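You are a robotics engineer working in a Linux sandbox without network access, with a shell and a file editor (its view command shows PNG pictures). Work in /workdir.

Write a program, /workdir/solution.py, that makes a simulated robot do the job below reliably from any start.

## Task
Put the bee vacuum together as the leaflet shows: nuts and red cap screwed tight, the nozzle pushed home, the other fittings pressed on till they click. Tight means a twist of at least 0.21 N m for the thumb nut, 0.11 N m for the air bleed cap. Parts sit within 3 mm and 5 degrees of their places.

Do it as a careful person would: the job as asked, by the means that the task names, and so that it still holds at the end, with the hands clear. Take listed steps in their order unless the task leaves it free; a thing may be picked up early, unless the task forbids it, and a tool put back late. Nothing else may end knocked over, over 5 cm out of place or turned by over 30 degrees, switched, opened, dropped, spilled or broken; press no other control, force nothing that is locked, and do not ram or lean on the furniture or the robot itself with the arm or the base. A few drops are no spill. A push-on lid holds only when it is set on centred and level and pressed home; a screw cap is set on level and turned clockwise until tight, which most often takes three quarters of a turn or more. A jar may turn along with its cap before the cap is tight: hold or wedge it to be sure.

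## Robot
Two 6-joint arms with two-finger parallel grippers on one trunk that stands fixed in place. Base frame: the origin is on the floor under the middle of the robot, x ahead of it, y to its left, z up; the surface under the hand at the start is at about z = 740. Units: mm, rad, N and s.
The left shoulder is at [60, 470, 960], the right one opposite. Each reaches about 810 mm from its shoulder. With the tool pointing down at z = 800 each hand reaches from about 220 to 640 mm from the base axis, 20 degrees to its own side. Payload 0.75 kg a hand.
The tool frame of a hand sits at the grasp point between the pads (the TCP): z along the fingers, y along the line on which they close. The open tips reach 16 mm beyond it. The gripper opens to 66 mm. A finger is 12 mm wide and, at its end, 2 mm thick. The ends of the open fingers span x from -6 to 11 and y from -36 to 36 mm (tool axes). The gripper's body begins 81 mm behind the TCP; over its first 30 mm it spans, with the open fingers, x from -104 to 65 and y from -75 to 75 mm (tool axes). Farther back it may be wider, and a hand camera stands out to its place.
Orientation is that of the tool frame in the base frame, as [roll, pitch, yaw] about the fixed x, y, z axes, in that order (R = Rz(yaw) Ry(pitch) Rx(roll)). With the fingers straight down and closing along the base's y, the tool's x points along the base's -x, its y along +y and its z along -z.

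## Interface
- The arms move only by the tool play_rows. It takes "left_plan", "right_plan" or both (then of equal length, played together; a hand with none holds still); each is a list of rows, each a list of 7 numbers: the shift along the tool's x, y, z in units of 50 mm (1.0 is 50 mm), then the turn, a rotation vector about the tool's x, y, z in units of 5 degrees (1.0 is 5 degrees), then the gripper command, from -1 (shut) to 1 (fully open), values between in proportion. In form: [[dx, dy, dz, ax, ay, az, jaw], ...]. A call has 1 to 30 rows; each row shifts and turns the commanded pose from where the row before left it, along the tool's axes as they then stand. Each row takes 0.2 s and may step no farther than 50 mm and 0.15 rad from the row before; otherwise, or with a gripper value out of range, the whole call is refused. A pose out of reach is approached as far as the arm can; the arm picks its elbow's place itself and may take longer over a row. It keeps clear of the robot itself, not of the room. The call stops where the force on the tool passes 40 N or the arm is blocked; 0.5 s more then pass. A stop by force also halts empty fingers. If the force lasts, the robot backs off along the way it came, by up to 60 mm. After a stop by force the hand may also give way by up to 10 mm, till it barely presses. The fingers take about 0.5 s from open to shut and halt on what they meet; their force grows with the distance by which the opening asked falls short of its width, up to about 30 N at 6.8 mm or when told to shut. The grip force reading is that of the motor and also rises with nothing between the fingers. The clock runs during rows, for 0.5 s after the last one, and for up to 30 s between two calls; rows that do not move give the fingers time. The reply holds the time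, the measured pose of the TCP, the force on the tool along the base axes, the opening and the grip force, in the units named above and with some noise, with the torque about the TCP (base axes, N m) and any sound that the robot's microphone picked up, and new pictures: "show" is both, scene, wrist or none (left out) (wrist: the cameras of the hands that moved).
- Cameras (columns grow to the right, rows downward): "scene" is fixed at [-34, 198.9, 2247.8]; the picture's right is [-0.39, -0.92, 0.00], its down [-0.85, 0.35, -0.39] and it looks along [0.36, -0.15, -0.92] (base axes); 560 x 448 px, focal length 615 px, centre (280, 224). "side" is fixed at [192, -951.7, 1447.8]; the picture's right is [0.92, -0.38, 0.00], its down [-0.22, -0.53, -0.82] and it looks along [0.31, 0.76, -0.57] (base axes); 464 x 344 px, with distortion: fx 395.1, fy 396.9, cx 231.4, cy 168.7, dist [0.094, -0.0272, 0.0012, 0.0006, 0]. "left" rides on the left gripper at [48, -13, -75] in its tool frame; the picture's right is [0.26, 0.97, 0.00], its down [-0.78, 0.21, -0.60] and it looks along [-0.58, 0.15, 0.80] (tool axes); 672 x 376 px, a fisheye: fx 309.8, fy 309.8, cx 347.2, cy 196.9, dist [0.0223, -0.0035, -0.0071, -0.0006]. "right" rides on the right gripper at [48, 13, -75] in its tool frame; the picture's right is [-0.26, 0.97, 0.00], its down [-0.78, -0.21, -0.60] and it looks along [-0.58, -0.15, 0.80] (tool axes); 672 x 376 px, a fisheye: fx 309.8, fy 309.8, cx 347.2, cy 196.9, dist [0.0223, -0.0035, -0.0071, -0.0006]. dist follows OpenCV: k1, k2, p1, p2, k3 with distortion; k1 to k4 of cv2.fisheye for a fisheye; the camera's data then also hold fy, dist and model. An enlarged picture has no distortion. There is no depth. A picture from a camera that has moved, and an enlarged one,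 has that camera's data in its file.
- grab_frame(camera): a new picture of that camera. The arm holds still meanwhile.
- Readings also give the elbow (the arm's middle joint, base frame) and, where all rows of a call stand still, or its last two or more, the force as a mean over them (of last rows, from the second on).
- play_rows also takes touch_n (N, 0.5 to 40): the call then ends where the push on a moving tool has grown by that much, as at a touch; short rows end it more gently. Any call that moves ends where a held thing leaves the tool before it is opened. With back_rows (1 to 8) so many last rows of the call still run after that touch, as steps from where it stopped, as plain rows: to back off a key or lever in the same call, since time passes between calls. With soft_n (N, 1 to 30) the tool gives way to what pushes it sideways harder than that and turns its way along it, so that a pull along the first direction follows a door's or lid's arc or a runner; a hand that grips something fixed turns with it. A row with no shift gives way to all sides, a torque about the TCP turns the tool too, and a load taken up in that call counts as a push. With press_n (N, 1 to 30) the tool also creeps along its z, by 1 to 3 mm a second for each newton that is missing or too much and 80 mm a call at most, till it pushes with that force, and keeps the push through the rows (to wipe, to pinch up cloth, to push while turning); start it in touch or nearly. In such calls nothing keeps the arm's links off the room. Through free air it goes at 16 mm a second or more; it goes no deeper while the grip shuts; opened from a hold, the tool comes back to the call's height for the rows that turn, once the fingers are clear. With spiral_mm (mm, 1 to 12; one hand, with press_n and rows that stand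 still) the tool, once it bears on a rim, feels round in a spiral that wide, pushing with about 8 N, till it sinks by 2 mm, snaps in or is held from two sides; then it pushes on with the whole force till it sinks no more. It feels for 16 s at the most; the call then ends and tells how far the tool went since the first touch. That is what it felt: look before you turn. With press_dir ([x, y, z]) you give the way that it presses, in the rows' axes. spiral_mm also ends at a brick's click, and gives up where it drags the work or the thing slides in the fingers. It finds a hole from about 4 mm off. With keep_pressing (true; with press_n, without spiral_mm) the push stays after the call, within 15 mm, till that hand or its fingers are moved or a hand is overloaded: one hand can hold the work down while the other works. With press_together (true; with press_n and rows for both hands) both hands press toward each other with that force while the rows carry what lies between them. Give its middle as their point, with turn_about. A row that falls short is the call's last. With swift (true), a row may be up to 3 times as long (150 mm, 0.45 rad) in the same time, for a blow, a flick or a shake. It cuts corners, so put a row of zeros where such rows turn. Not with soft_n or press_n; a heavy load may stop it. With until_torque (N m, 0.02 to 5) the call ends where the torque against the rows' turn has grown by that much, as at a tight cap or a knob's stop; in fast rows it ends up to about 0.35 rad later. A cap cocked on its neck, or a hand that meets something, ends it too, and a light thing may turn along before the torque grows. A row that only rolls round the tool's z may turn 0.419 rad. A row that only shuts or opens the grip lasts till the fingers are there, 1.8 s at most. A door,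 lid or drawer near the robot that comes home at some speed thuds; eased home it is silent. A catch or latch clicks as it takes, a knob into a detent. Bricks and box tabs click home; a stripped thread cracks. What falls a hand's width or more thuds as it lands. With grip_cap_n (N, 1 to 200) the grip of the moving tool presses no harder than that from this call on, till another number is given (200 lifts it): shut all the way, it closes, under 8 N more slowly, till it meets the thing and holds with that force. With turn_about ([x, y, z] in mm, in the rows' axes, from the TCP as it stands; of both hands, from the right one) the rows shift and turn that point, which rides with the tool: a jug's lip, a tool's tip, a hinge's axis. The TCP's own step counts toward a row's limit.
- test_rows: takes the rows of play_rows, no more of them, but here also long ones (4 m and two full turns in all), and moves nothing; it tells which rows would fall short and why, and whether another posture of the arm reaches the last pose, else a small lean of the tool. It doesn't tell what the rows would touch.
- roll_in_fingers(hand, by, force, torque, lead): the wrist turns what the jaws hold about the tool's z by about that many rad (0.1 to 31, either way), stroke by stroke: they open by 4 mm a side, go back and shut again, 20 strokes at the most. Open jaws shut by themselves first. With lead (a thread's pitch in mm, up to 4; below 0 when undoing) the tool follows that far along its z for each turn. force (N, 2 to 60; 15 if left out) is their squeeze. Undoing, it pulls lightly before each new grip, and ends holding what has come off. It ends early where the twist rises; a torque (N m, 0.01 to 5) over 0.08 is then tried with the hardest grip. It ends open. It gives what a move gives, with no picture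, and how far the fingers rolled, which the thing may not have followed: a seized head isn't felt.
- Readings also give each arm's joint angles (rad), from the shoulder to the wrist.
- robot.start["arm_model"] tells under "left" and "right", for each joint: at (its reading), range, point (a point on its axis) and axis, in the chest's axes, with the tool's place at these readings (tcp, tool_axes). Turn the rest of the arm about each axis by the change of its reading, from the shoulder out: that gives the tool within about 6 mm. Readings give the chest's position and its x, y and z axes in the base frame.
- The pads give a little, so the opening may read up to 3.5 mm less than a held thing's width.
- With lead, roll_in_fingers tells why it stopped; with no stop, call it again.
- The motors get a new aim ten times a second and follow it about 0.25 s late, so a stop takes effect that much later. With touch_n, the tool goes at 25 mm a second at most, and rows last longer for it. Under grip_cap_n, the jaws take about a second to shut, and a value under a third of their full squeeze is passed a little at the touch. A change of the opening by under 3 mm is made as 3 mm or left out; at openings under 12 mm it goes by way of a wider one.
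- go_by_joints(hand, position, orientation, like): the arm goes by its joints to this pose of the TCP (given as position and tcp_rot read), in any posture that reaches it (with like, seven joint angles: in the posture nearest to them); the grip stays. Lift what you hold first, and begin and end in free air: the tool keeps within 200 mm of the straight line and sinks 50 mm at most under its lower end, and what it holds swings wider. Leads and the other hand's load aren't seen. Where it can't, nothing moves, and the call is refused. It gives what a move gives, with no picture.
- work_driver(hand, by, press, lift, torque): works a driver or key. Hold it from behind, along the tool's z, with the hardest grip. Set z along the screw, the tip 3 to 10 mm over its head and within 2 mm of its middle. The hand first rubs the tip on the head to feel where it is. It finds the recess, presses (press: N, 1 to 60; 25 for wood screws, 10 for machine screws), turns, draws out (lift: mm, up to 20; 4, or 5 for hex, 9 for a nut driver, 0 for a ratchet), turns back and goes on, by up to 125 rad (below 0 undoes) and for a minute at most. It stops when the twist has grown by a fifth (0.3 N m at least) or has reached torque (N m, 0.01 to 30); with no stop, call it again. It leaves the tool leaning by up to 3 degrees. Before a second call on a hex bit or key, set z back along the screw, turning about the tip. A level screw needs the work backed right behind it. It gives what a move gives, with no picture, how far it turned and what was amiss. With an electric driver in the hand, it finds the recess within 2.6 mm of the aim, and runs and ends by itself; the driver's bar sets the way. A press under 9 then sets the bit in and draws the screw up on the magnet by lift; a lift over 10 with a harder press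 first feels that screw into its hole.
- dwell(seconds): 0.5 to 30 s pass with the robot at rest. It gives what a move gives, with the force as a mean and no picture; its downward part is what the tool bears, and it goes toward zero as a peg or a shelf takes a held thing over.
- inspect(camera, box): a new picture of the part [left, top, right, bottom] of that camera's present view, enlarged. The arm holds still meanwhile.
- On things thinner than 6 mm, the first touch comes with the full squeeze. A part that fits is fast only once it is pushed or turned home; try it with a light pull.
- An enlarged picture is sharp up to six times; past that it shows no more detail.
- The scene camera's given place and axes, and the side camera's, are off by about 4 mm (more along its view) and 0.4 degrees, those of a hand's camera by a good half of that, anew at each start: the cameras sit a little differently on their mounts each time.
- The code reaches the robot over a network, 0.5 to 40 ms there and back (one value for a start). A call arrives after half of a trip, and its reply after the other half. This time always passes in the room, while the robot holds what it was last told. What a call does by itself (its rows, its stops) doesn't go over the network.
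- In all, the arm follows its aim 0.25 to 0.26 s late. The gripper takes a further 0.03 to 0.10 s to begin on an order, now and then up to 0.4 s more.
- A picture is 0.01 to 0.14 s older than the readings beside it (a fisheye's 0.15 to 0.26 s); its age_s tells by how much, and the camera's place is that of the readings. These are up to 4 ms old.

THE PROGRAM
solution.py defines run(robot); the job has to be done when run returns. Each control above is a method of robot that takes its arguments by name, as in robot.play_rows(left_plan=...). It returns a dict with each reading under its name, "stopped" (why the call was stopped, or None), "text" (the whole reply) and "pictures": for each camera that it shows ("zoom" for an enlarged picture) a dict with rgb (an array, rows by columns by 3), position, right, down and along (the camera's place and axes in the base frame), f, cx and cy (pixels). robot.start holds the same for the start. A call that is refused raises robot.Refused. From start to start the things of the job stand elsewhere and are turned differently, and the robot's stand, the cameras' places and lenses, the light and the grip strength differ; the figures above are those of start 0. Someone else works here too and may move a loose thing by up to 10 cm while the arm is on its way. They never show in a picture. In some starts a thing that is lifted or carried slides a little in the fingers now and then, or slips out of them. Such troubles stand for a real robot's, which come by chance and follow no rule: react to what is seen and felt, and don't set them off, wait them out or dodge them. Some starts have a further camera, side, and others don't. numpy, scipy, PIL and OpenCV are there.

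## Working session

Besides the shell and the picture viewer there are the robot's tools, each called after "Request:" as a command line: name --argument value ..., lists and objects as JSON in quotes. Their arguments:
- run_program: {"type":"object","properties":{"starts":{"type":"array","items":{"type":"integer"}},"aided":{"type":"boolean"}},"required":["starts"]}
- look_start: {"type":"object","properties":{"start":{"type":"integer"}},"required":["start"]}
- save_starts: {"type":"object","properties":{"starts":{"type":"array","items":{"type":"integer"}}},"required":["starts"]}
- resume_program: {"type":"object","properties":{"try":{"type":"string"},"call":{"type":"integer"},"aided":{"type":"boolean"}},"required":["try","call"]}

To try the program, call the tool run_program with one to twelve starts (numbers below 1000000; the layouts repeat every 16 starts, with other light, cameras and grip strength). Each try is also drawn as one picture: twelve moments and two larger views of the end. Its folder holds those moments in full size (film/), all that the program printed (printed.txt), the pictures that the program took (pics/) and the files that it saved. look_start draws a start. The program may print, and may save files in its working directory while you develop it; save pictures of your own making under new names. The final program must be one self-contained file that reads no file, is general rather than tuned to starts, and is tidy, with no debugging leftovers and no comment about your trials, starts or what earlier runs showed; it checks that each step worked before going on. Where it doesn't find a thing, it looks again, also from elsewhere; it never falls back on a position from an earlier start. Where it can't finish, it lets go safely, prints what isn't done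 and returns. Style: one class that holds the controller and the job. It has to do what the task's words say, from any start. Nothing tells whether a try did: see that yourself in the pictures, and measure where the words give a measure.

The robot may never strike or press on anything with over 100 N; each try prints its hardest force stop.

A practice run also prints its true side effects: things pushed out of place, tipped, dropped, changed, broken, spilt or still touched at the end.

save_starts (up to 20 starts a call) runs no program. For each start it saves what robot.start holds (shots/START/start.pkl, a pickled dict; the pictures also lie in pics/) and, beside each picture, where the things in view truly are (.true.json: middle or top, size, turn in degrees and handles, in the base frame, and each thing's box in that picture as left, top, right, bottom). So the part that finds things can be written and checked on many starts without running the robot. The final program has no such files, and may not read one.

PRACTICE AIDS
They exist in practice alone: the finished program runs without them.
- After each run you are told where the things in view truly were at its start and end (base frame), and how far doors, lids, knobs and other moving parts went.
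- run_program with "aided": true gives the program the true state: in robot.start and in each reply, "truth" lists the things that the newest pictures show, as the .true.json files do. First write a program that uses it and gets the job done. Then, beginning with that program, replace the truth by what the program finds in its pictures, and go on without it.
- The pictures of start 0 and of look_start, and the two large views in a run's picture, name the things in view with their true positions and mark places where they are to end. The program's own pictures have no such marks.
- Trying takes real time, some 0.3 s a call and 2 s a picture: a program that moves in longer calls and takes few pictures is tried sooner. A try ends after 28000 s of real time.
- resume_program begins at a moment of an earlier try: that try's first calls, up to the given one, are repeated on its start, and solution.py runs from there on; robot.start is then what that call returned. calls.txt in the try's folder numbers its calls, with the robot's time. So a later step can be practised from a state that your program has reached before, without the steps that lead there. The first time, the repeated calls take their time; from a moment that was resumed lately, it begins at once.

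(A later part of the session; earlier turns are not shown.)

```bash
cd /workdir && cat src/e_survey.py
```

```text
# ---------------------------------------------------------------- finding things anywhere on the table

# Red over green and blue over green, then the least and the most brightness: logarithms, against the table's wood.
GREEN, RED, ORANGE = (-0.27, 0.0, -1.2, 0.1), (0.33, -0.01, -0.8, 0.3), (0.24, -0.19, -0.6, 0.4)
YELLOW, BLUE = (-0.01, -0.27, -0.8, 0.5), (-0.3, 0.45, -0.8, 0.3)
PALE, DARK = (-0.07, 0.14, -0.35, 0.8), (-0.07, 0.15, -1.6, -0.25)
COLOURS = {'leaflet': PALE, 'can': GREEN, 'plate': PALE, 'ring': RED, 'tin': PALE, 'cage top': YELLOW, 'cage': YELLOW,
           'nozzle': BLUE, 'elbow': PALE, 'motor': DARK, 'muffler': BLUE, 'battery': ORANGE, 'filter': PALE, 'cap': RED,
           'nut': YELLOW}
TABLE_SIZE = np.array([695, 1245])
MID_TABLE = np.array([(320, -300), (620, 300)])
FARTHEST = 850  # from a shoulder


def project(view, points):
    return pixels(view, apply(inv(view.camera), points))


def on_level(view, uv, z):
    """The points at height z that these pixels show."""
    rays = np.c_[(np.reshape(uv, (-1, 2)) - view.centre) / view.f, np.ones(np.size(uv) // 2)] @ view.camera[:3, :3].T
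    return view.camera[:3, 3] + rays * (z - view.camera[2, 3]) / np.minimum(rays[:, 2:], -0.05)


def pixels_over(view, extent, z):
    """The pixels that show a level rectangle, given by its least and its greatest x and y."""
    height, width = view.image.shape[:2]
    v, u = np.mgrid[2:height:4, 2:width:4]
    xy = on_level(view, np.c_[u.ravel(), v.ravel()], z)[:, :2]
    inside = np.all((xy > extent[0]) & (xy < extent[1]), axis=1).reshape(u.shape)
    return cv2.resize(inside.astype(np.uint8), (width, height), interpolation=cv2.INTER_NEAREST).astype(bool)


def pixels_beside(view, things):
    """The pixels that none of these things covers."""
    mask = np.zeros(view.image.shape[:2], np.uint8)
    for thing in things:
        points = apply(thing.T, SHAPES[thing.kind].points)
        if thing.kind == 'leaflet':
            points = np.r_[points, points * (1, 1, 0) + (0, 0, TABLE)]
        if apply(inv(view.camera), points)[:, 2].min() > 30 and thing.kind != 'board':
            cv2.fillConvexPoly(mask, cv2.convexHull(project(view, points).astype(np.int32)), 1)
    return cv2.dilate(mask, np.ones((7, 7))) == 0


def stitch(whole, tiles, scale):
    """Joins enlarged pictures into one, each brought to the brightness of the whole picture."""
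    size = scale * np.array(whole['rgb'].shape[1::-1])
    coarse = cv2.resize(np.asarray(whole['rgb']), tuple(size)).astype(np.float32)
    rgb = coarse.copy()
    for tile in tiles:
        k = scale * whole['f'] / tile['f']
        shift = scale * np.array([whole['cx'], whole['cy']]) - 0.5 - k * (np.array([tile['cx'], tile['cy']]) - 0.5)
        fine = cv2.warpAffine(np.float32(tile['rgb']), np.c_[k * np.eye(2), shift], tuple(size), borderValue=(-1e6,) * 3)
        inside = fine[..., 0] >= 0
        rgb[inside] = fine[inside] * np.median((coarse[inside][::17] + 1) / (fine[inside][::17] + 1), axis=0)
    return dict(whole, rgb=np.clip(rgb, 0, 255).astype(np.uint8), **{key: scale * whole[key] for key in ('f', 'cx', 'cy')})


def tones_of(view, wood):
    """Hue and brightness of each pixel against those of the wood, which most of the given pixels show."""
    red, green, blue = np.moveaxis(view.image - np.median(view.image[wood][::7], axis=0), 2, 0)
    return red - green, blue - green, (red + green + blue) / 3


def coloured(tones, colour):
    """How well each pixel has this colour, from 0 to 1."""
    red, blue, darkest, brightest = colour
    along = (tones[0] * red + tones[1] * blue) / (red ** 2 + blue ** 2)
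    aside = abs(tones[1] * red - tones[0] * blue) / (red ** 2 + blue ** 2)
    return np.clip(2 * (along - 0.6 * aside - 0.2), 0, 1) * ((along < 2.4) & (tones[2] > darkest) & (tones[2] < brightest))


def unlike_wood(tones):
    return np.clip(12 * (np.hypot(tones[0], tones[1]) - 0.05), 0, 1)


def table_extent(view, tones):
    """The least and the greatest x and y of the table top: a rectangle of its size that holds the most wood."""
    wood = (np.hypot(tones[0], tones[1]) < 0.07 + np.clip(tones[2], 0, 0.04)) & (abs(tones[2]) < 0.4)
    spots = np.moveaxis(np.mgrid[0:1300:5, -1100:1100:5, TABLE:TABLE + 1][..., 0], 0, 2)
    uv = project(view, spots.reshape(-1, 3)).reshape(*spots.shape[:2], 2)
    wood = cv2.remap(np.float32(wood) - 0.4, np.float32(uv), None, cv2.INTER_NEAREST)
    held = cv2.blur(wood, tuple(TABLE_SIZE[::-1] // 5), borderType=cv2.BORDER_CONSTANT)
    middle = spots.reshape(-1, 3)[held.argmax(), :2]
    return np.array([middle - TABLE_SIZE / 2, middle + TABLE_SIZE / 2])


def filling(shape):
    """Points spread through a shape's bodies."""
    points = np.random.default_rng(0).uniform(shape.low, shape.high, (3000, 3))
    return points[distance_to(shape, points) < 0][:150]


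def resting(kind, turn):
    """The pose of a thing that lies on the table, turned like this."""
    return pose(turn, (0, 0, -(SHAPES[kind].points @ turn[2]).min()))


def rests(kind, toppled=False):
    """The poses in which a thing is left on the table, and if asked for, those in which it may end after a fall."""
    if kind == 'elbow':
        turns = rot(x=37 * DEG), rot(x=18 * DEG), rot(y=99 * DEG), rot(y=-99 * DEG)
        return [resting(kind, turn) for turn in turns] + [at(z=PEG[2, 3] + 1) @ LEAN_ON_PEG]
    return [CRADLE if kind == 'nozzle' else ORIGIN] + [resting(kind, turn) for turn in TOPPLED.get(kind, ()) if toppled]


def still_there(view, kind, T, blockers):
    shape = SHAPES[kind]
    near, _ = search(view, shape, T, around(T, 10, 1.5), blockers)
    return fit(view, shape, near, (5, 5, 0.5, 0.02, 0.02, 0.05), blockers, (5, 3, 2.5)).share > 0.62


def fits_at(view, kind, poses, x, y, blockers, count=3):
    """The likeliest fits of a thing whose middle is about at x and y and which rests in one of these poses."""
    shape, options = SHAPES[kind], []
    radius, scale = disc_of(shape, poses[0])[2], norm((x, y, TABLE) - view.camera[:3, 3]) / view.f
    pitch = max(2.5 * scale, radius / 22, 0.8)
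    for rest in poses:
        level = abs(rest[2, 2]) > 0.99 and PARTS[kind].round
        within, yaws = (8 + 0.7 * radius, (0,)) if level else (8 + 0.25 * radius, span(12 * DEG, 1.5 * pitch / radius))
        starts = [at(x, y, TABLE, yaw * DEG) @ at(*-apply(rest, filling(shape)).mean(0)[:2]) @ rest
                  for yaw in ((0,) if level else (-24, 0, 24) if kind == 'leaflet' else range(0, 360, 24))]
        options += sorted((search(view, shape, T, around(T, within, pitch, (0,), yaws), blockers, pitch / scale) for T in starts),
                          key=SECOND)[-4:]
    lean, reach = 0.1 if kind == 'elbow' else 0.02 if kind == 'leaflet' else 0.003, max(7, 2 * pitch / scale)
    return [fit(view, shape, T, (9, 9, 0.5, lean, lean, 0.2), blockers, (reach, 5, 3, 2.5))
            for T, _ in sorted(options, key=SECOND, reverse=True)[:count]]


def blobs(view, colour, kind, rest, table):
    """Places on the table where an outlined patch of colour has about the size of such a thing, the clearest first."""
    height = TABLE + apply(rest, filling(SHAPES[kind]))[:, 2].mean()
    allowed = pixels_over(view, table, height)
    if not allowed.any():
        return
    middle = on_level(view, np.argwhere(allowed)[:, ::-1].mean(0), TABLE)[0]
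    half = int(disc_of(SHAPES[kind], rest)[2] * view.f / norm(middle - view.camera[:3, 3])) + 2
    colour, wide = (colour * allowed).astype(np.float32), int(1.2 * half)
    ridges = ridge_maps(view, 0)
    outlined = np.min([cv2.blur(m, (wide + 1,) * 2) for m in ridges[::2] + ridges[1::2]], axis=0)
    clarity = cv2.blur(colour, (2 * half + 1,) * 2) - cv2.blur(colour, (4 * half + 1,) * 2)
    clarity *= cv2.resize(outlined, clarity.shape[::-1]) + 0.001
    least = 0.03 * clarity.max() + 1e-6
    for _ in range(8):
        v, u = np.unravel_index(clarity.argmax(), clarity.shape)
        if clarity[v, u] <= least:
            return
        clarity[max(v - half, 0):v + half + 1, max(u - half, 0):u + half + 1] = 0
        top, left = max(v - wide, 0), max(u - wide, 0)
        moments = cv2.moments(colour[top:v + wide + 1, left:u + wide + 1])
        yield on_level(view, (left + moments['m10'] / moments['m00'], top + moments['m01'] / moments['m00']), height)[0, :2]


def spot(view, colour, kind, poses, table, blockers, least):
    """The best fit of a thing, resting in one of these poses, among the patches of its colour; or None."""
    body, best = filling(SHAPES[kind]), None
    for x, y in blobs(view, colour, kind, poses[0], table):
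        if kind not in FIXTURES and min(norm((x, y) - shoulder(hand)[:2]) for hand in HANDS) > FARTHEST:
            continue
        for found in fits_at(view, kind, poses, x, y, blockers):
            uv = project(view, apply(found.T, body))
            uv = uv[in_picture(view, uv)].astype(int)
            found.colour = colour[uv[:, 1], uv[:, 0]].sum() / len(body)
            found.quality = found.share + 0.4 * found.colour
            if found.colour > 0.2 and found.share > least and (best is None or found.quality > best.quality):
                best = found
        if best and best.quality > 1.15:
            break
    return best
```

```bash
cd /workdir && cat src/f_control.py
```

```text
class BeeVacuumJob:
    """The controller of both arms and the steps of the leaflet."""

    def __init__(self, robot):
        self.robot = robot
        self.reading = robot.start
        self.parts = [Record(kind=kind, T=None, seat=ORIGIN, built=kind == 'can', fast=False, lost=True, sought=False, misses=0)
                      for kind in (*COLOURS, 'nut', 'nut', 'board')]
        self.table = None
        self.troubles = []
        self.clicks = 0
        self.popped = False
        self.scene_shift = np.zeros(3)
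        self.arms = {}
        for hand in HANDS:
            mount = inv(self.read(hand)) @ camera_pose(robot.start['pictures'][hand])
            self.arms[hand] = Record(offset=np.zeros(6), bias=np.zeros(6), lag=np.zeros(6), aim=self.read(hand),
                                     goal=joints(hand, self.read(hand)), opening=66.0, held=None, grasp=None,
                                     source=None, slipped=False, mount=mount)

    @property
    def things(self):
        """The parts and fixtures that have been found."""
        return [thing for thing in self.parts if thing.T is not None]

    def thing(self, kind):
        return next(thing for thing in self.parts if thing.kind == kind)

    # ------------------------------------------------------------ moving

    def call(self, control, **arguments):
        """Calls one of the robot's controls and notes what was heard meanwhile."""
        reply = getattr(self.robot, control)(**arguments)
        for sound in re.findall(r'\b(snap|click|pop)\b', reply['text']):
            self.clicks, self.popped = self.clicks + (sound != 'pop'), sound == 'pop'
        return reply

    def read(self, hand):
        rotation = Rotation.from_euler('xyz', self.reading[hand + '_tcp_rot']).as_matrix()
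        return pose(rotation, self.reading[hand + '_position'])

    def angles(self, hand):
        return joints(hand, self.read(hand)) + self.arms[hand].offset

    def tool(self, hand):
        return forward(hand, self.angles(hand))

    def force(self, hand):
        return np.array(self.reading.get(hand + '_mean force', self.reading[hand + '_ft_force']), float)

    def width(self, hand):
        return self.reading[hand + '_width']

    def anchor(self, hand):
        """Makes the robot aim so that the arm stays as it is. Rows go on from that aim, so it has to be known exactly."""
        arm, before = self.arms[hand], self.reading
        arm.goal, arm.lag = joints(hand, self.read(hand)), np.zeros(6)
        arm.aim = forward(hand, np.clip(arm.goal + play(hand, arm.goal)[0] + arm.bias, JOINT_LOW, JOINT_HIGH))
        try:
            reply = self.call('go_by_joints', hand=hand, position=arm.aim[:3, 3].tolist(), like=list(before[hand + '_joint angles']),
                              orientation=Rotation.from_matrix(arm.aim[:3, :3]).as_euler('xyz').tolist())
            self.reading = {**reply, 'stopped': before.get('stopped'), 'text': before.get('text', '')}
        except self.robot.Refused:
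            arm.aim = self.read(hand)

    def follow(self, hand, path, push=None):
        """Runs through true joint angles, a row each, aiming ahead by the joints' sag and play and by what a push takes."""
        arm, aims = self.arms[hand], []
        for q in path:
            goal = np.clip(q - arm.offset, JOINT_LOW, JOINT_HIGH)
            middle, half = play(hand, goal)
            extra = np.zeros(6) if push is None else GIVE * (levers(hand, q) @ push)
            arm.lag = np.clip(arm.lag + (6 * (goal - arm.goal) + 2 * extra) / half, -1, 1)
            arm.goal = goal
            aims.append(np.clip(goal + middle + half * arm.lag + arm.bias + extra, JOINT_LOW, JOINT_HIGH))
        shortfalls = 0
        while aims:
            aims = in_rows(hand, joints(hand, arm.aim), aims)
            rows = []
            for q in aims[:30]:
                way, arm.aim = gap(arm.aim, forward(hand, q)), forward(hand, q)
                rows.append([*(way[:3] / 50), *(way[3:] / (5 * DEG)), arm.opening / 33 - 1])
            self.play_rows(hand, rows)
            if self.reading['stopped']:
                raise RuntimeError(f"the {hand} arm was stopped: {self.reading['stopped']}")
            short = re.search(r'out of reach.*?row (\d+)', self.reading['text'])
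            aims = aims[int(short[1]) + 2 * shortfalls if short else 30:]
            if short:
                goal, shortfalls = arm.goal, shortfalls + 1
                self.anchor(hand)
                if shortfalls > 4:
                    raise RuntimeError(f'the {hand} arm does not reach that far')
                arm.goal = goal

    def play_rows(self, hand, rows, **options):
        arm = self.arms[hand]
        self.reading = self.call('play_rows', **{hand + '_plan': np.array(rows, float).tolist()}, **options)
        if self.reading['stopped']:
            arm.slipped |= 'left the tool' in self.reading['stopped']
            self.anchor(hand)
        if arm.held:
            arm.held.T = self.tool(hand) @ inv(arm.grasp)

    def goal(self, hand):
        return forward(hand, self.arms[hand].goal + self.arms[hand].offset)

    def straight(self, hand, A, B, pace):
        way = gap(A, B)
        return [joints(hand, between(A, B, share)) for share in eased(max(norm(way[:3]), 250 * norm(way[3:])), pace)]

    def glide(self, hand, T, pace=25):
        """Moves the tool along a straight line, by pace mm a row."""
        path = self.straight(hand, self.goal(hand), T, pace)
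        self.follow(hand, path + path[-1:] * 3)

    def settle(self, hand, T, within=0.6, along=1.2, point=(3, 0, 10), axes=np.eye(3)):
        """Corrects the aim in free air until a point of the tool is where pose T has it; returns what is left.

        The limits hold across and along the last of the axes. The wrist joints stick and slip,
        so the last millimetres are left to the waist, the elbow and the shoulder."""
        arm = self.arms[hand]
        wanted = joints(hand, T) - arm.offset
        for attempt in range(11):
            q, tool = self.angles(hand), self.tool(hand)
            miss, askew = (apply(T, point) - apply(tool, point)) @ axes, norm(gap(tool, T)[3:])
            slack = 1 + 0.08 * attempt
            if attempt == 10 or (norm(miss[:2]) < within * slack and abs(miss[2]) < along * slack and askew < 1.2 * DEG):
                break
            change = joints(hand, T) - q
            if norm(miss) < 4 and askew < 0.9 * DEG:
                used = [0, 1, 2] if abs(miss[2]) > 0.8 * along else [0, 2]
                weights = np.array([1, 1, 0.15])
                change = np.zeros(6)
                change[used] = np.linalg.lstsq((levers(hand, q)[used] @ axes * weights).T, miss * weights, rcond=None)[0]
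                change[abs(change) < 0.04 * DEG] = 0
            if attempt > 1 and np.any(abs(arm.goal + change - wanted) > MOST_CORRECTION) and norm(gap(self.goal(hand), tool)[:3]) > 12:
                arm.bias = np.zeros(6)
                self.anchor(hand)
                raise RuntimeError(f'the {hand} hand is held up by something')
            self.follow(hand, [arm.goal + arm.offset + change])
        arm.bias, arm.goal = np.clip(arm.bias + arm.goal - wanted, -2.5 * DEG, 2.5 * DEG), wanted
        return norm(miss[:2])

    def press(self, hand, T, force, direction=(0, 0, -1), entry=100.0, keep=False):
        """Goes along a line towards pose T and on until it pushes with this force, or a click is heard.

        It stays gentle until it is nearer to T than entry. Returns how far it is short of T."""
        direction, push, aside = np.array(direction, float), 0.0, np.zeros(3)
        rest, clicks = -self.force(hand) @ direction, self.clicks
        depth = (apply(self.tool(hand), PINCH[:3, 3]) - apply(T, PINCH[:3, 3])) @ direction
        for _ in range(40):
            lead = 2.0 if push else max(2.0, -0.3 * depth)
            try:
                self.follow(hand, [joints(hand, pose(None, aside + direction * (depth + lead)) @ T)] * 2, direction * push)
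            except RuntimeError:
                if 'force' not in self.reading['stopped']:
                    raise
                return (apply(T, PINCH[:3, 3]) - apply(self.tool(hand), PINCH[:3, 3])) @ direction
            miss = apply(T, PINCH[:3, 3]) - apply(self.tool(hand), PINCH[:3, 3])
            before, depth = depth, -miss @ direction
            felt = -self.force(hand) @ direction - rest
            self.trace(hand, T, depth, push, felt)
            limit = force if -depth < entry - 2.5 else min(force, GENTLE)
            if depth > 7 or self.clicks > clicks or (depth - before < 0.7 and (felt > limit or push > 1.5 * limit)):
                break
            if depth - before < 0.7:
                push += np.clip(0.8 * (limit - felt), 2, 8)
            elif not push:
                aside += 0.6 * (miss + depth * direction)
        if not keep:
            self.follow(hand, [joints(hand, pose(None, aside + direction * depth) @ T)] * 2)
        return -depth

    def haul(self, hand, path):
        """Drags a load along a path, pulling harder where the arm stays behind, and slackens at the end."""
        ahead = np.zeros(6)
        pieces = [path[first:first + 6] for first in range(0, len(path), 6)] + [path[-1:]] * 4
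        for piece in pieces:
            self.follow(hand, [q + ahead for q in piece + piece[-1:]])
            behind = piece[-1] - self.angles(hand)
            ahead = np.clip(ahead + 0.8 * behind * (1, 0.5, 1, 0.5, 0.5, 1), -7 * DEG, 7 * DEG)
            way = gap(self.tool(hand), forward(hand, path[-1]))
            if norm(way[:3]) < 4 and norm(way[3:]) < 2 * DEG:
                break
        self.follow(hand, [self.angles(hand)] * 3)

    def roll(self, hand, angle, pace=0.4, **options):
        """Turns the wrist's last joint alone, by pace rad a row. Tells whether it was stopped."""
        arm, count = self.arms[hand], int(abs(angle) / pace) + 1
        rows = [[0.0] * 5 + [turn / (5 * DEG), arm.opening / 33 - 1] for turn in [angle / count] * count + [0.0] * 2]
        arm.aim, arm.goal = arm.aim @ at(yaw=angle), arm.goal + (0, 0, 0, 0, 0, angle)
        self.play_rows(hand, rows, **options)
        return bool(self.reading['stopped'])

    def trace(self, *details):
        pass

    def grip(self, hand, opening, **options):
        """Opens or shuts the fingers; the arm keeps its aim."""
        self.arms[hand].opening = opening
        self.play_rows(hand, [[0.0] * 6 + [opening / 33 - 1]] * 3, **options)

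    def obstacles(self, *without):
        held = [arm.held for arm in self.arms.values()]
        return [(SHAPES[thing.kind], thing.T) for thing in self.things
                if not any(thing is other for other in (*held, *without))]

    def path_room(self, hand, path):
        arm, obstacles = self.arms[hand], self.obstacles()
        points = np.r_[HAND_BODY, [p for back in (0, 25, 50) for p in finger_corners(arm.opening, back)]]
        if arm.held:
            points = np.r_[points, apply(inv(arm.grasp), SHAPES[arm.held.kind].points[::3])]
        swept = np.vstack([apply(forward(hand, np.clip(q, JOINT_LOW, JOINT_HIGH)), points) for q in path])
        return min(clearance(swept, obstacles).min(), swept[:, 2].min() - TABLE + 5, off_trunk(swept) + 10)

    def travel(self, hand, T):
        """Goes up as far as is needed, across by the joints, and down to T."""
        start, routes = self.goal(hand), []
        for height in np.arange(min(max(start[2, 3], T[2, 3]), 1150), 1160, 20):
            up, down_ = climb(hand, start, height), climb(hand, T, height)[::-1]
            a, b = up[-1], down_[0]
            length = max(1.2 * norm(forward(hand, b)[:3, 3] - forward(hand, a)[:3, 3]), 300 * abs(b - a).max())
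            across = [a + share * (b - a) for share in np.linspace(0, 1, 3 + int(length / 20))]
            route = up + [a + share * (b - a) for share in eased(length, 42)] + down_
            routes.append((min(self.path_room(hand, up[3:] + across + down_[:-3]), 22), -height, route))
            if routes[-1][0] == 22:
                break
        path = max(routes, key=lambda route: route[:2])[2]
        self.follow(hand, path + path[-1:] * 3)

    def park(self, hand):
        """Takes the arm out of the other one's way and out of the scene camera's view of the table."""
        T = pose(down(1.2 * SIDE[hand]), (170, 740 * SIDE[hand], 1080))
        if norm(self.tool(hand)[:3, 3] - T[:3, 3]) > 40:
            self.travel(hand, T)

    def take_turn(self, hand):
        """Moves the other arm aside unless it is there already."""
        other = OTHER[hand]
        if self.tool(other)[1, 3] * SIDE[other] < 400:
            self.travel(other, pose(down(), (330, 480 * SIDE[other], 1020)))

    # ------------------------------------------------------------ looking

    def hand_picture(self, hand, box):
        picture = self.call('inspect', camera=hand, box=[int(v) for v in box])['pictures']['zoom']
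        view = make_view(picture, self.tool(hand) @ self.arms[hand].mount)
        view.read, view.tool = joints(hand, self.read(hand)), self.tool(hand)
        view.fingers = (finger_model(self.width(hand)), view.tool)
        return view

    def look(self, hand, points, margin=10):
        """An enlarged picture from the hand of the region that holds these points."""
        lens = self.robot.start['pictures'][hand]
        local = apply(inv(self.tool(hand) @ self.arms[hand].mount), points)
        aside = np.hypot(local[:, 0], local[:, 1]) + 1e-9
        uv = lens['f'] * np.minimum(np.arctan2(aside, local[:, 2]), 0.85)[:, None] * local[:, :2] / aside[:, None]
        uv += (lens['cx'], lens['cy'])
        pad = lens['f'] * margin / np.linalg.norm(local, axis=1).mean()
        middle, half = (uv.max(0) + uv.min(0)) / 2, np.maximum((uv.max(0) - uv.min(0)) / 2 + pad, 50)
        size = np.array(lens['rgb'].shape[1::-1])
        low, high = np.clip(middle - half, (110, 0), size - (170, 60)), np.clip(middle + half, (170, 60), size - (90, 0))
        return self.hand_picture(hand, [*low, *high])

    def blockers(self, view, thing):
        """What may stand between the hand's camera and a thing."""
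        return [(SHAPES[other.kind], other.T) for other in self.things
                if other is not thing and norm(other.T[:3, 3] - thing.T[:3, 3]) < 260] + [view.fingers]

    def find_in(self, view, thing, within, yaw=0.0, doubt=(20, 20, 3, 0.01, 0.01, 0.2), heights=(-4, 0, 4)):
        """Finds a thing within so many mm of where it is thought to be."""
        shape, blockers, T = SHAPES[thing.kind], self.blockers(view, thing), thing.T
        scale = norm(view.camera[:3, 3] - apply(T, (shape.low + shape.high) / 2)) / view.f
        pitch, turn = max(4 * scale, within / 14), 1.5 / norm(shape.high[:2])
        for reach, pitch, lifts, yaws in ((within, pitch, heights, span(yaw, pitch * turn)),
                                          (pitch + 1, pitch / 2.5, span(3, 1.5), span(min(yaw, pitch * turn), pitch * turn / 2))):
            T, _ = search(view, shape, T, around(T, reach, pitch, lifts, yaws), blockers, pitch / scale)
        return best_fit(view, shape, T, doubt, blockers)

    def points_of(self, thing):
        return apply(thing.T, SHAPES[thing.kind].points)

    def look_at(self, hand, thing, within=12, yaw=None, lean=0.008):
        """Looks at a thing that stands still and notes its pose, and as thing.seen how it appeared. Tells whether it was seen."""
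        lying = lean_of(thing.T) > 0.2
        yaw = (0.0 if PARTS[thing.kind].round and not lying else within / 100) if yaw is None else yaw
        lean = 0.1 if thing.kind == 'elbow' and not thing.built else lean
        doubt = (within / 2, within / 2, min(3, within / 2), lean, lean, max(yaw / 2, 0.01))
        thing.seen = thing.T
        view = self.look(hand, self.points_of(thing), within + 4)
        found = self.find_in(view, thing, within, yaw, doubt)
        if found.share < SURE_SHARE:
            wider = self.find_in(view, thing, within + 22, yaw and yaw + 0.25, np.add(doubt, (8, 8, 1, 0, 0, yaw and 0.1)))
            found = wider if wider.share > found.share + 0.05 else found
        if found.share < GOOD_SHARE or found.count < 25:
            return False
        self.move_thing(thing, found.T if lean > 0.05 else pose(self.turned_to(thing.T, found.T)[:3, :3], found.T[:3, 3]))
        thing.seen = found.T
        return True

    def turned_to(self, T, like):
        """Pose T, turned about the vertical so that it comes nearest to the pose like."""
        return pose(rot(z=yaw_of(pose(like[:3, :3] @ T[:3, :3].T))) @ T[:3, :3], T[:3, 3])

    def move_thing(self, thing, T):
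        """Notes a new pose; what is built into the can goes along with it."""
        thing.T = T
        if thing.built and thing.kind in ('can', 'plate'):
            for other in self.things:
                if other.built:
                    other.T = T @ inv(thing.seat) @ other.seat

    def build_in(self, thing, seat):
        thing.built, thing.seat, thing.T = True, seat, self.thing('can').T @ seat

    # ------------------------------------------------------------ calibration

    def find_mount(self, hand):
        """Learns from the open fingertips where the hand's camera truly sits."""
        arm = self.arms[hand]
        view = self.hand_picture(hand, [187, 36, 507, 356])
        shape, moves = view.fingers[0], span(9, 1)
        T, _ = search(view, shape, view.tool, view.tool @ shifts(moves, moves, moves))
        found = fit(view, shape, T, (5, 5, 5, 0.004, 0.004, 0.004), prior=view.tool)
        if found.share < GOOD_SHARE:
            return False
        arm.mount = inv(found.T) @ view.camera
        return True

    def viewpoint(self, hand, thing, turn, tilt, distance):
        """A pose from which the hand sees the whole thing, as near to the wished one as the arm can take."""
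        target = apply(thing.T, (0, 0, SHAPES[thing.kind].high[2] * 0.7))
        azimuth = np.arctan2(*(target - shoulder(hand))[1::-1])
        for attempt in range(8):
            R = down(azimuth + turn * 0.85 ** attempt, tilt + 0.1 * attempt)
            T = pose(R, target - R @ (48 - 0.35 * distance, 0, 0.94 * distance - 75))
            if T[2, 3] > TABLE + 90 and hand_room(hand, T, 66, self.obstacles()) > 35:
                return T
            distance += 12
        return None

    def calibrate(self):
        """Finds each joint's reading error from pictures of the large parts, taken in various postures."""
        marks = [self.thing(kind) for kind in ('can', 'plate', 'ring')]
        first, sightings = [mark.T for mark in marks], []
        for hand in HANDS:
            self.take_turn(hand)
            near = min(marks[1:], key=lambda mark: norm(mark.T[:3, 3] - shoulder(hand)))
            mounted, seen = False, 0
            for mark, turn, tilt in ((near, 0, 0), (near, 1.2, 0.15), (near, -1.2, 0.15), (marks[0], 0, 0.3),
                                     (marks[0], 0.7, 0.5), (marks[0], -0.7, 0.5), (near, 0.3, 0.6)):
                T = self.viewpoint(hand, mark, turn, tilt, 250)
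                if T is None:
                    continue
                with suppress(RuntimeError):
                    self.travel(hand, T)
                mounted = mounted or self.find_mount(hand)
                within = (60, 35, 25)[min(seen, 2)]
                view = self.look(hand, self.points_of(mark), within)
                found = self.find_in(view, mark, within, 0 if mark.kind == 'ring' else 0.1,
                                     (30, 30, 30, 0.15, 0.15, 0.15), span(within / 2, 12))
                found = fit(view, SHAPES[mark.kind], found.T, (30, 30, 30, 0.15, 0.15, 0.15), [view.fingers])
                if mounted and found.share > GOOD_SHARE:
                    seen += 1
                    sightings.append(Record(hand=hand, read=view.read, seen=inv(view.camera) @ found.T,
                                            mark=[m.kind for m in marks].index(mark.kind), information=found.information))
                    self.solve_offsets(marks, first, sightings)
            if seen < 3:
                raise RuntimeError(f"the {hand} hand's camera could not be calibrated")
        self.scene_shift = np.mean([mark.T[:3, 3] - T[:3, 3] for mark, T in zip(marks, first)], axis=0)
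        for thing in self.things:
            if not any(thing is mark for mark in marks):
                thing.T = pose(None, self.scene_shift) @ thing.T
        self.table += self.scene_shift[:2]

    def solve_offsets(self, marks, first, sightings):
        usual = np.tile([2, 0.4, 0.6, 4, 1.5, 3], 2) * DEG
        floor = np.diag(np.array([0.4, 0.4, 0.6, 0.003, 0.003, 0.003]) ** 2)
        weights = [np.linalg.cholesky(np.linalg.inv(np.linalg.inv(s.information + 1e-3 * np.eye(6)) + floor)).T
                   for s in sightings]

        def misfit(x):
            result = [x[:12] / usual, x[12:] / np.tile([10, 10, 0.05], len(marks))]
            for s, weight in zip(sightings, weights):
                offset = x[:12].reshape(2, 6)[HANDS.index(s.hand)]
                dx, dy, yaw = x[12:].reshape(-1, 3)[s.mark]
                seen = forward(s.hand, s.read + offset) @ self.arms[s.hand].mount @ s.seen
                place = at(dx, dy) @ first[s.mark] @ at(yaw=yaw)
                result.append(weight @ gap(seen, self.turned_to(place, seen) if marks[s.mark].kind == 'ring' else place))
            return np.concatenate(result)

        x = least_squares(misfit, np.zeros(12 + 3 * len(marks)), x_scale='jac').x
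        solution = least_squares(misfit, x, loss='cauchy', f_scale=2.5, x_scale='jac')
        for hand, offset in zip(HANDS, solution.x[:12].reshape(2, 6)):
            self.arms[hand].offset = offset
        for mark, T, (dx, dy, yaw) in zip(marks, first, solution.x[12:].reshape(-1, 3)):
            mark.T = at(dx, dy) @ T @ at(yaw=yaw)
        return solution.fun
```

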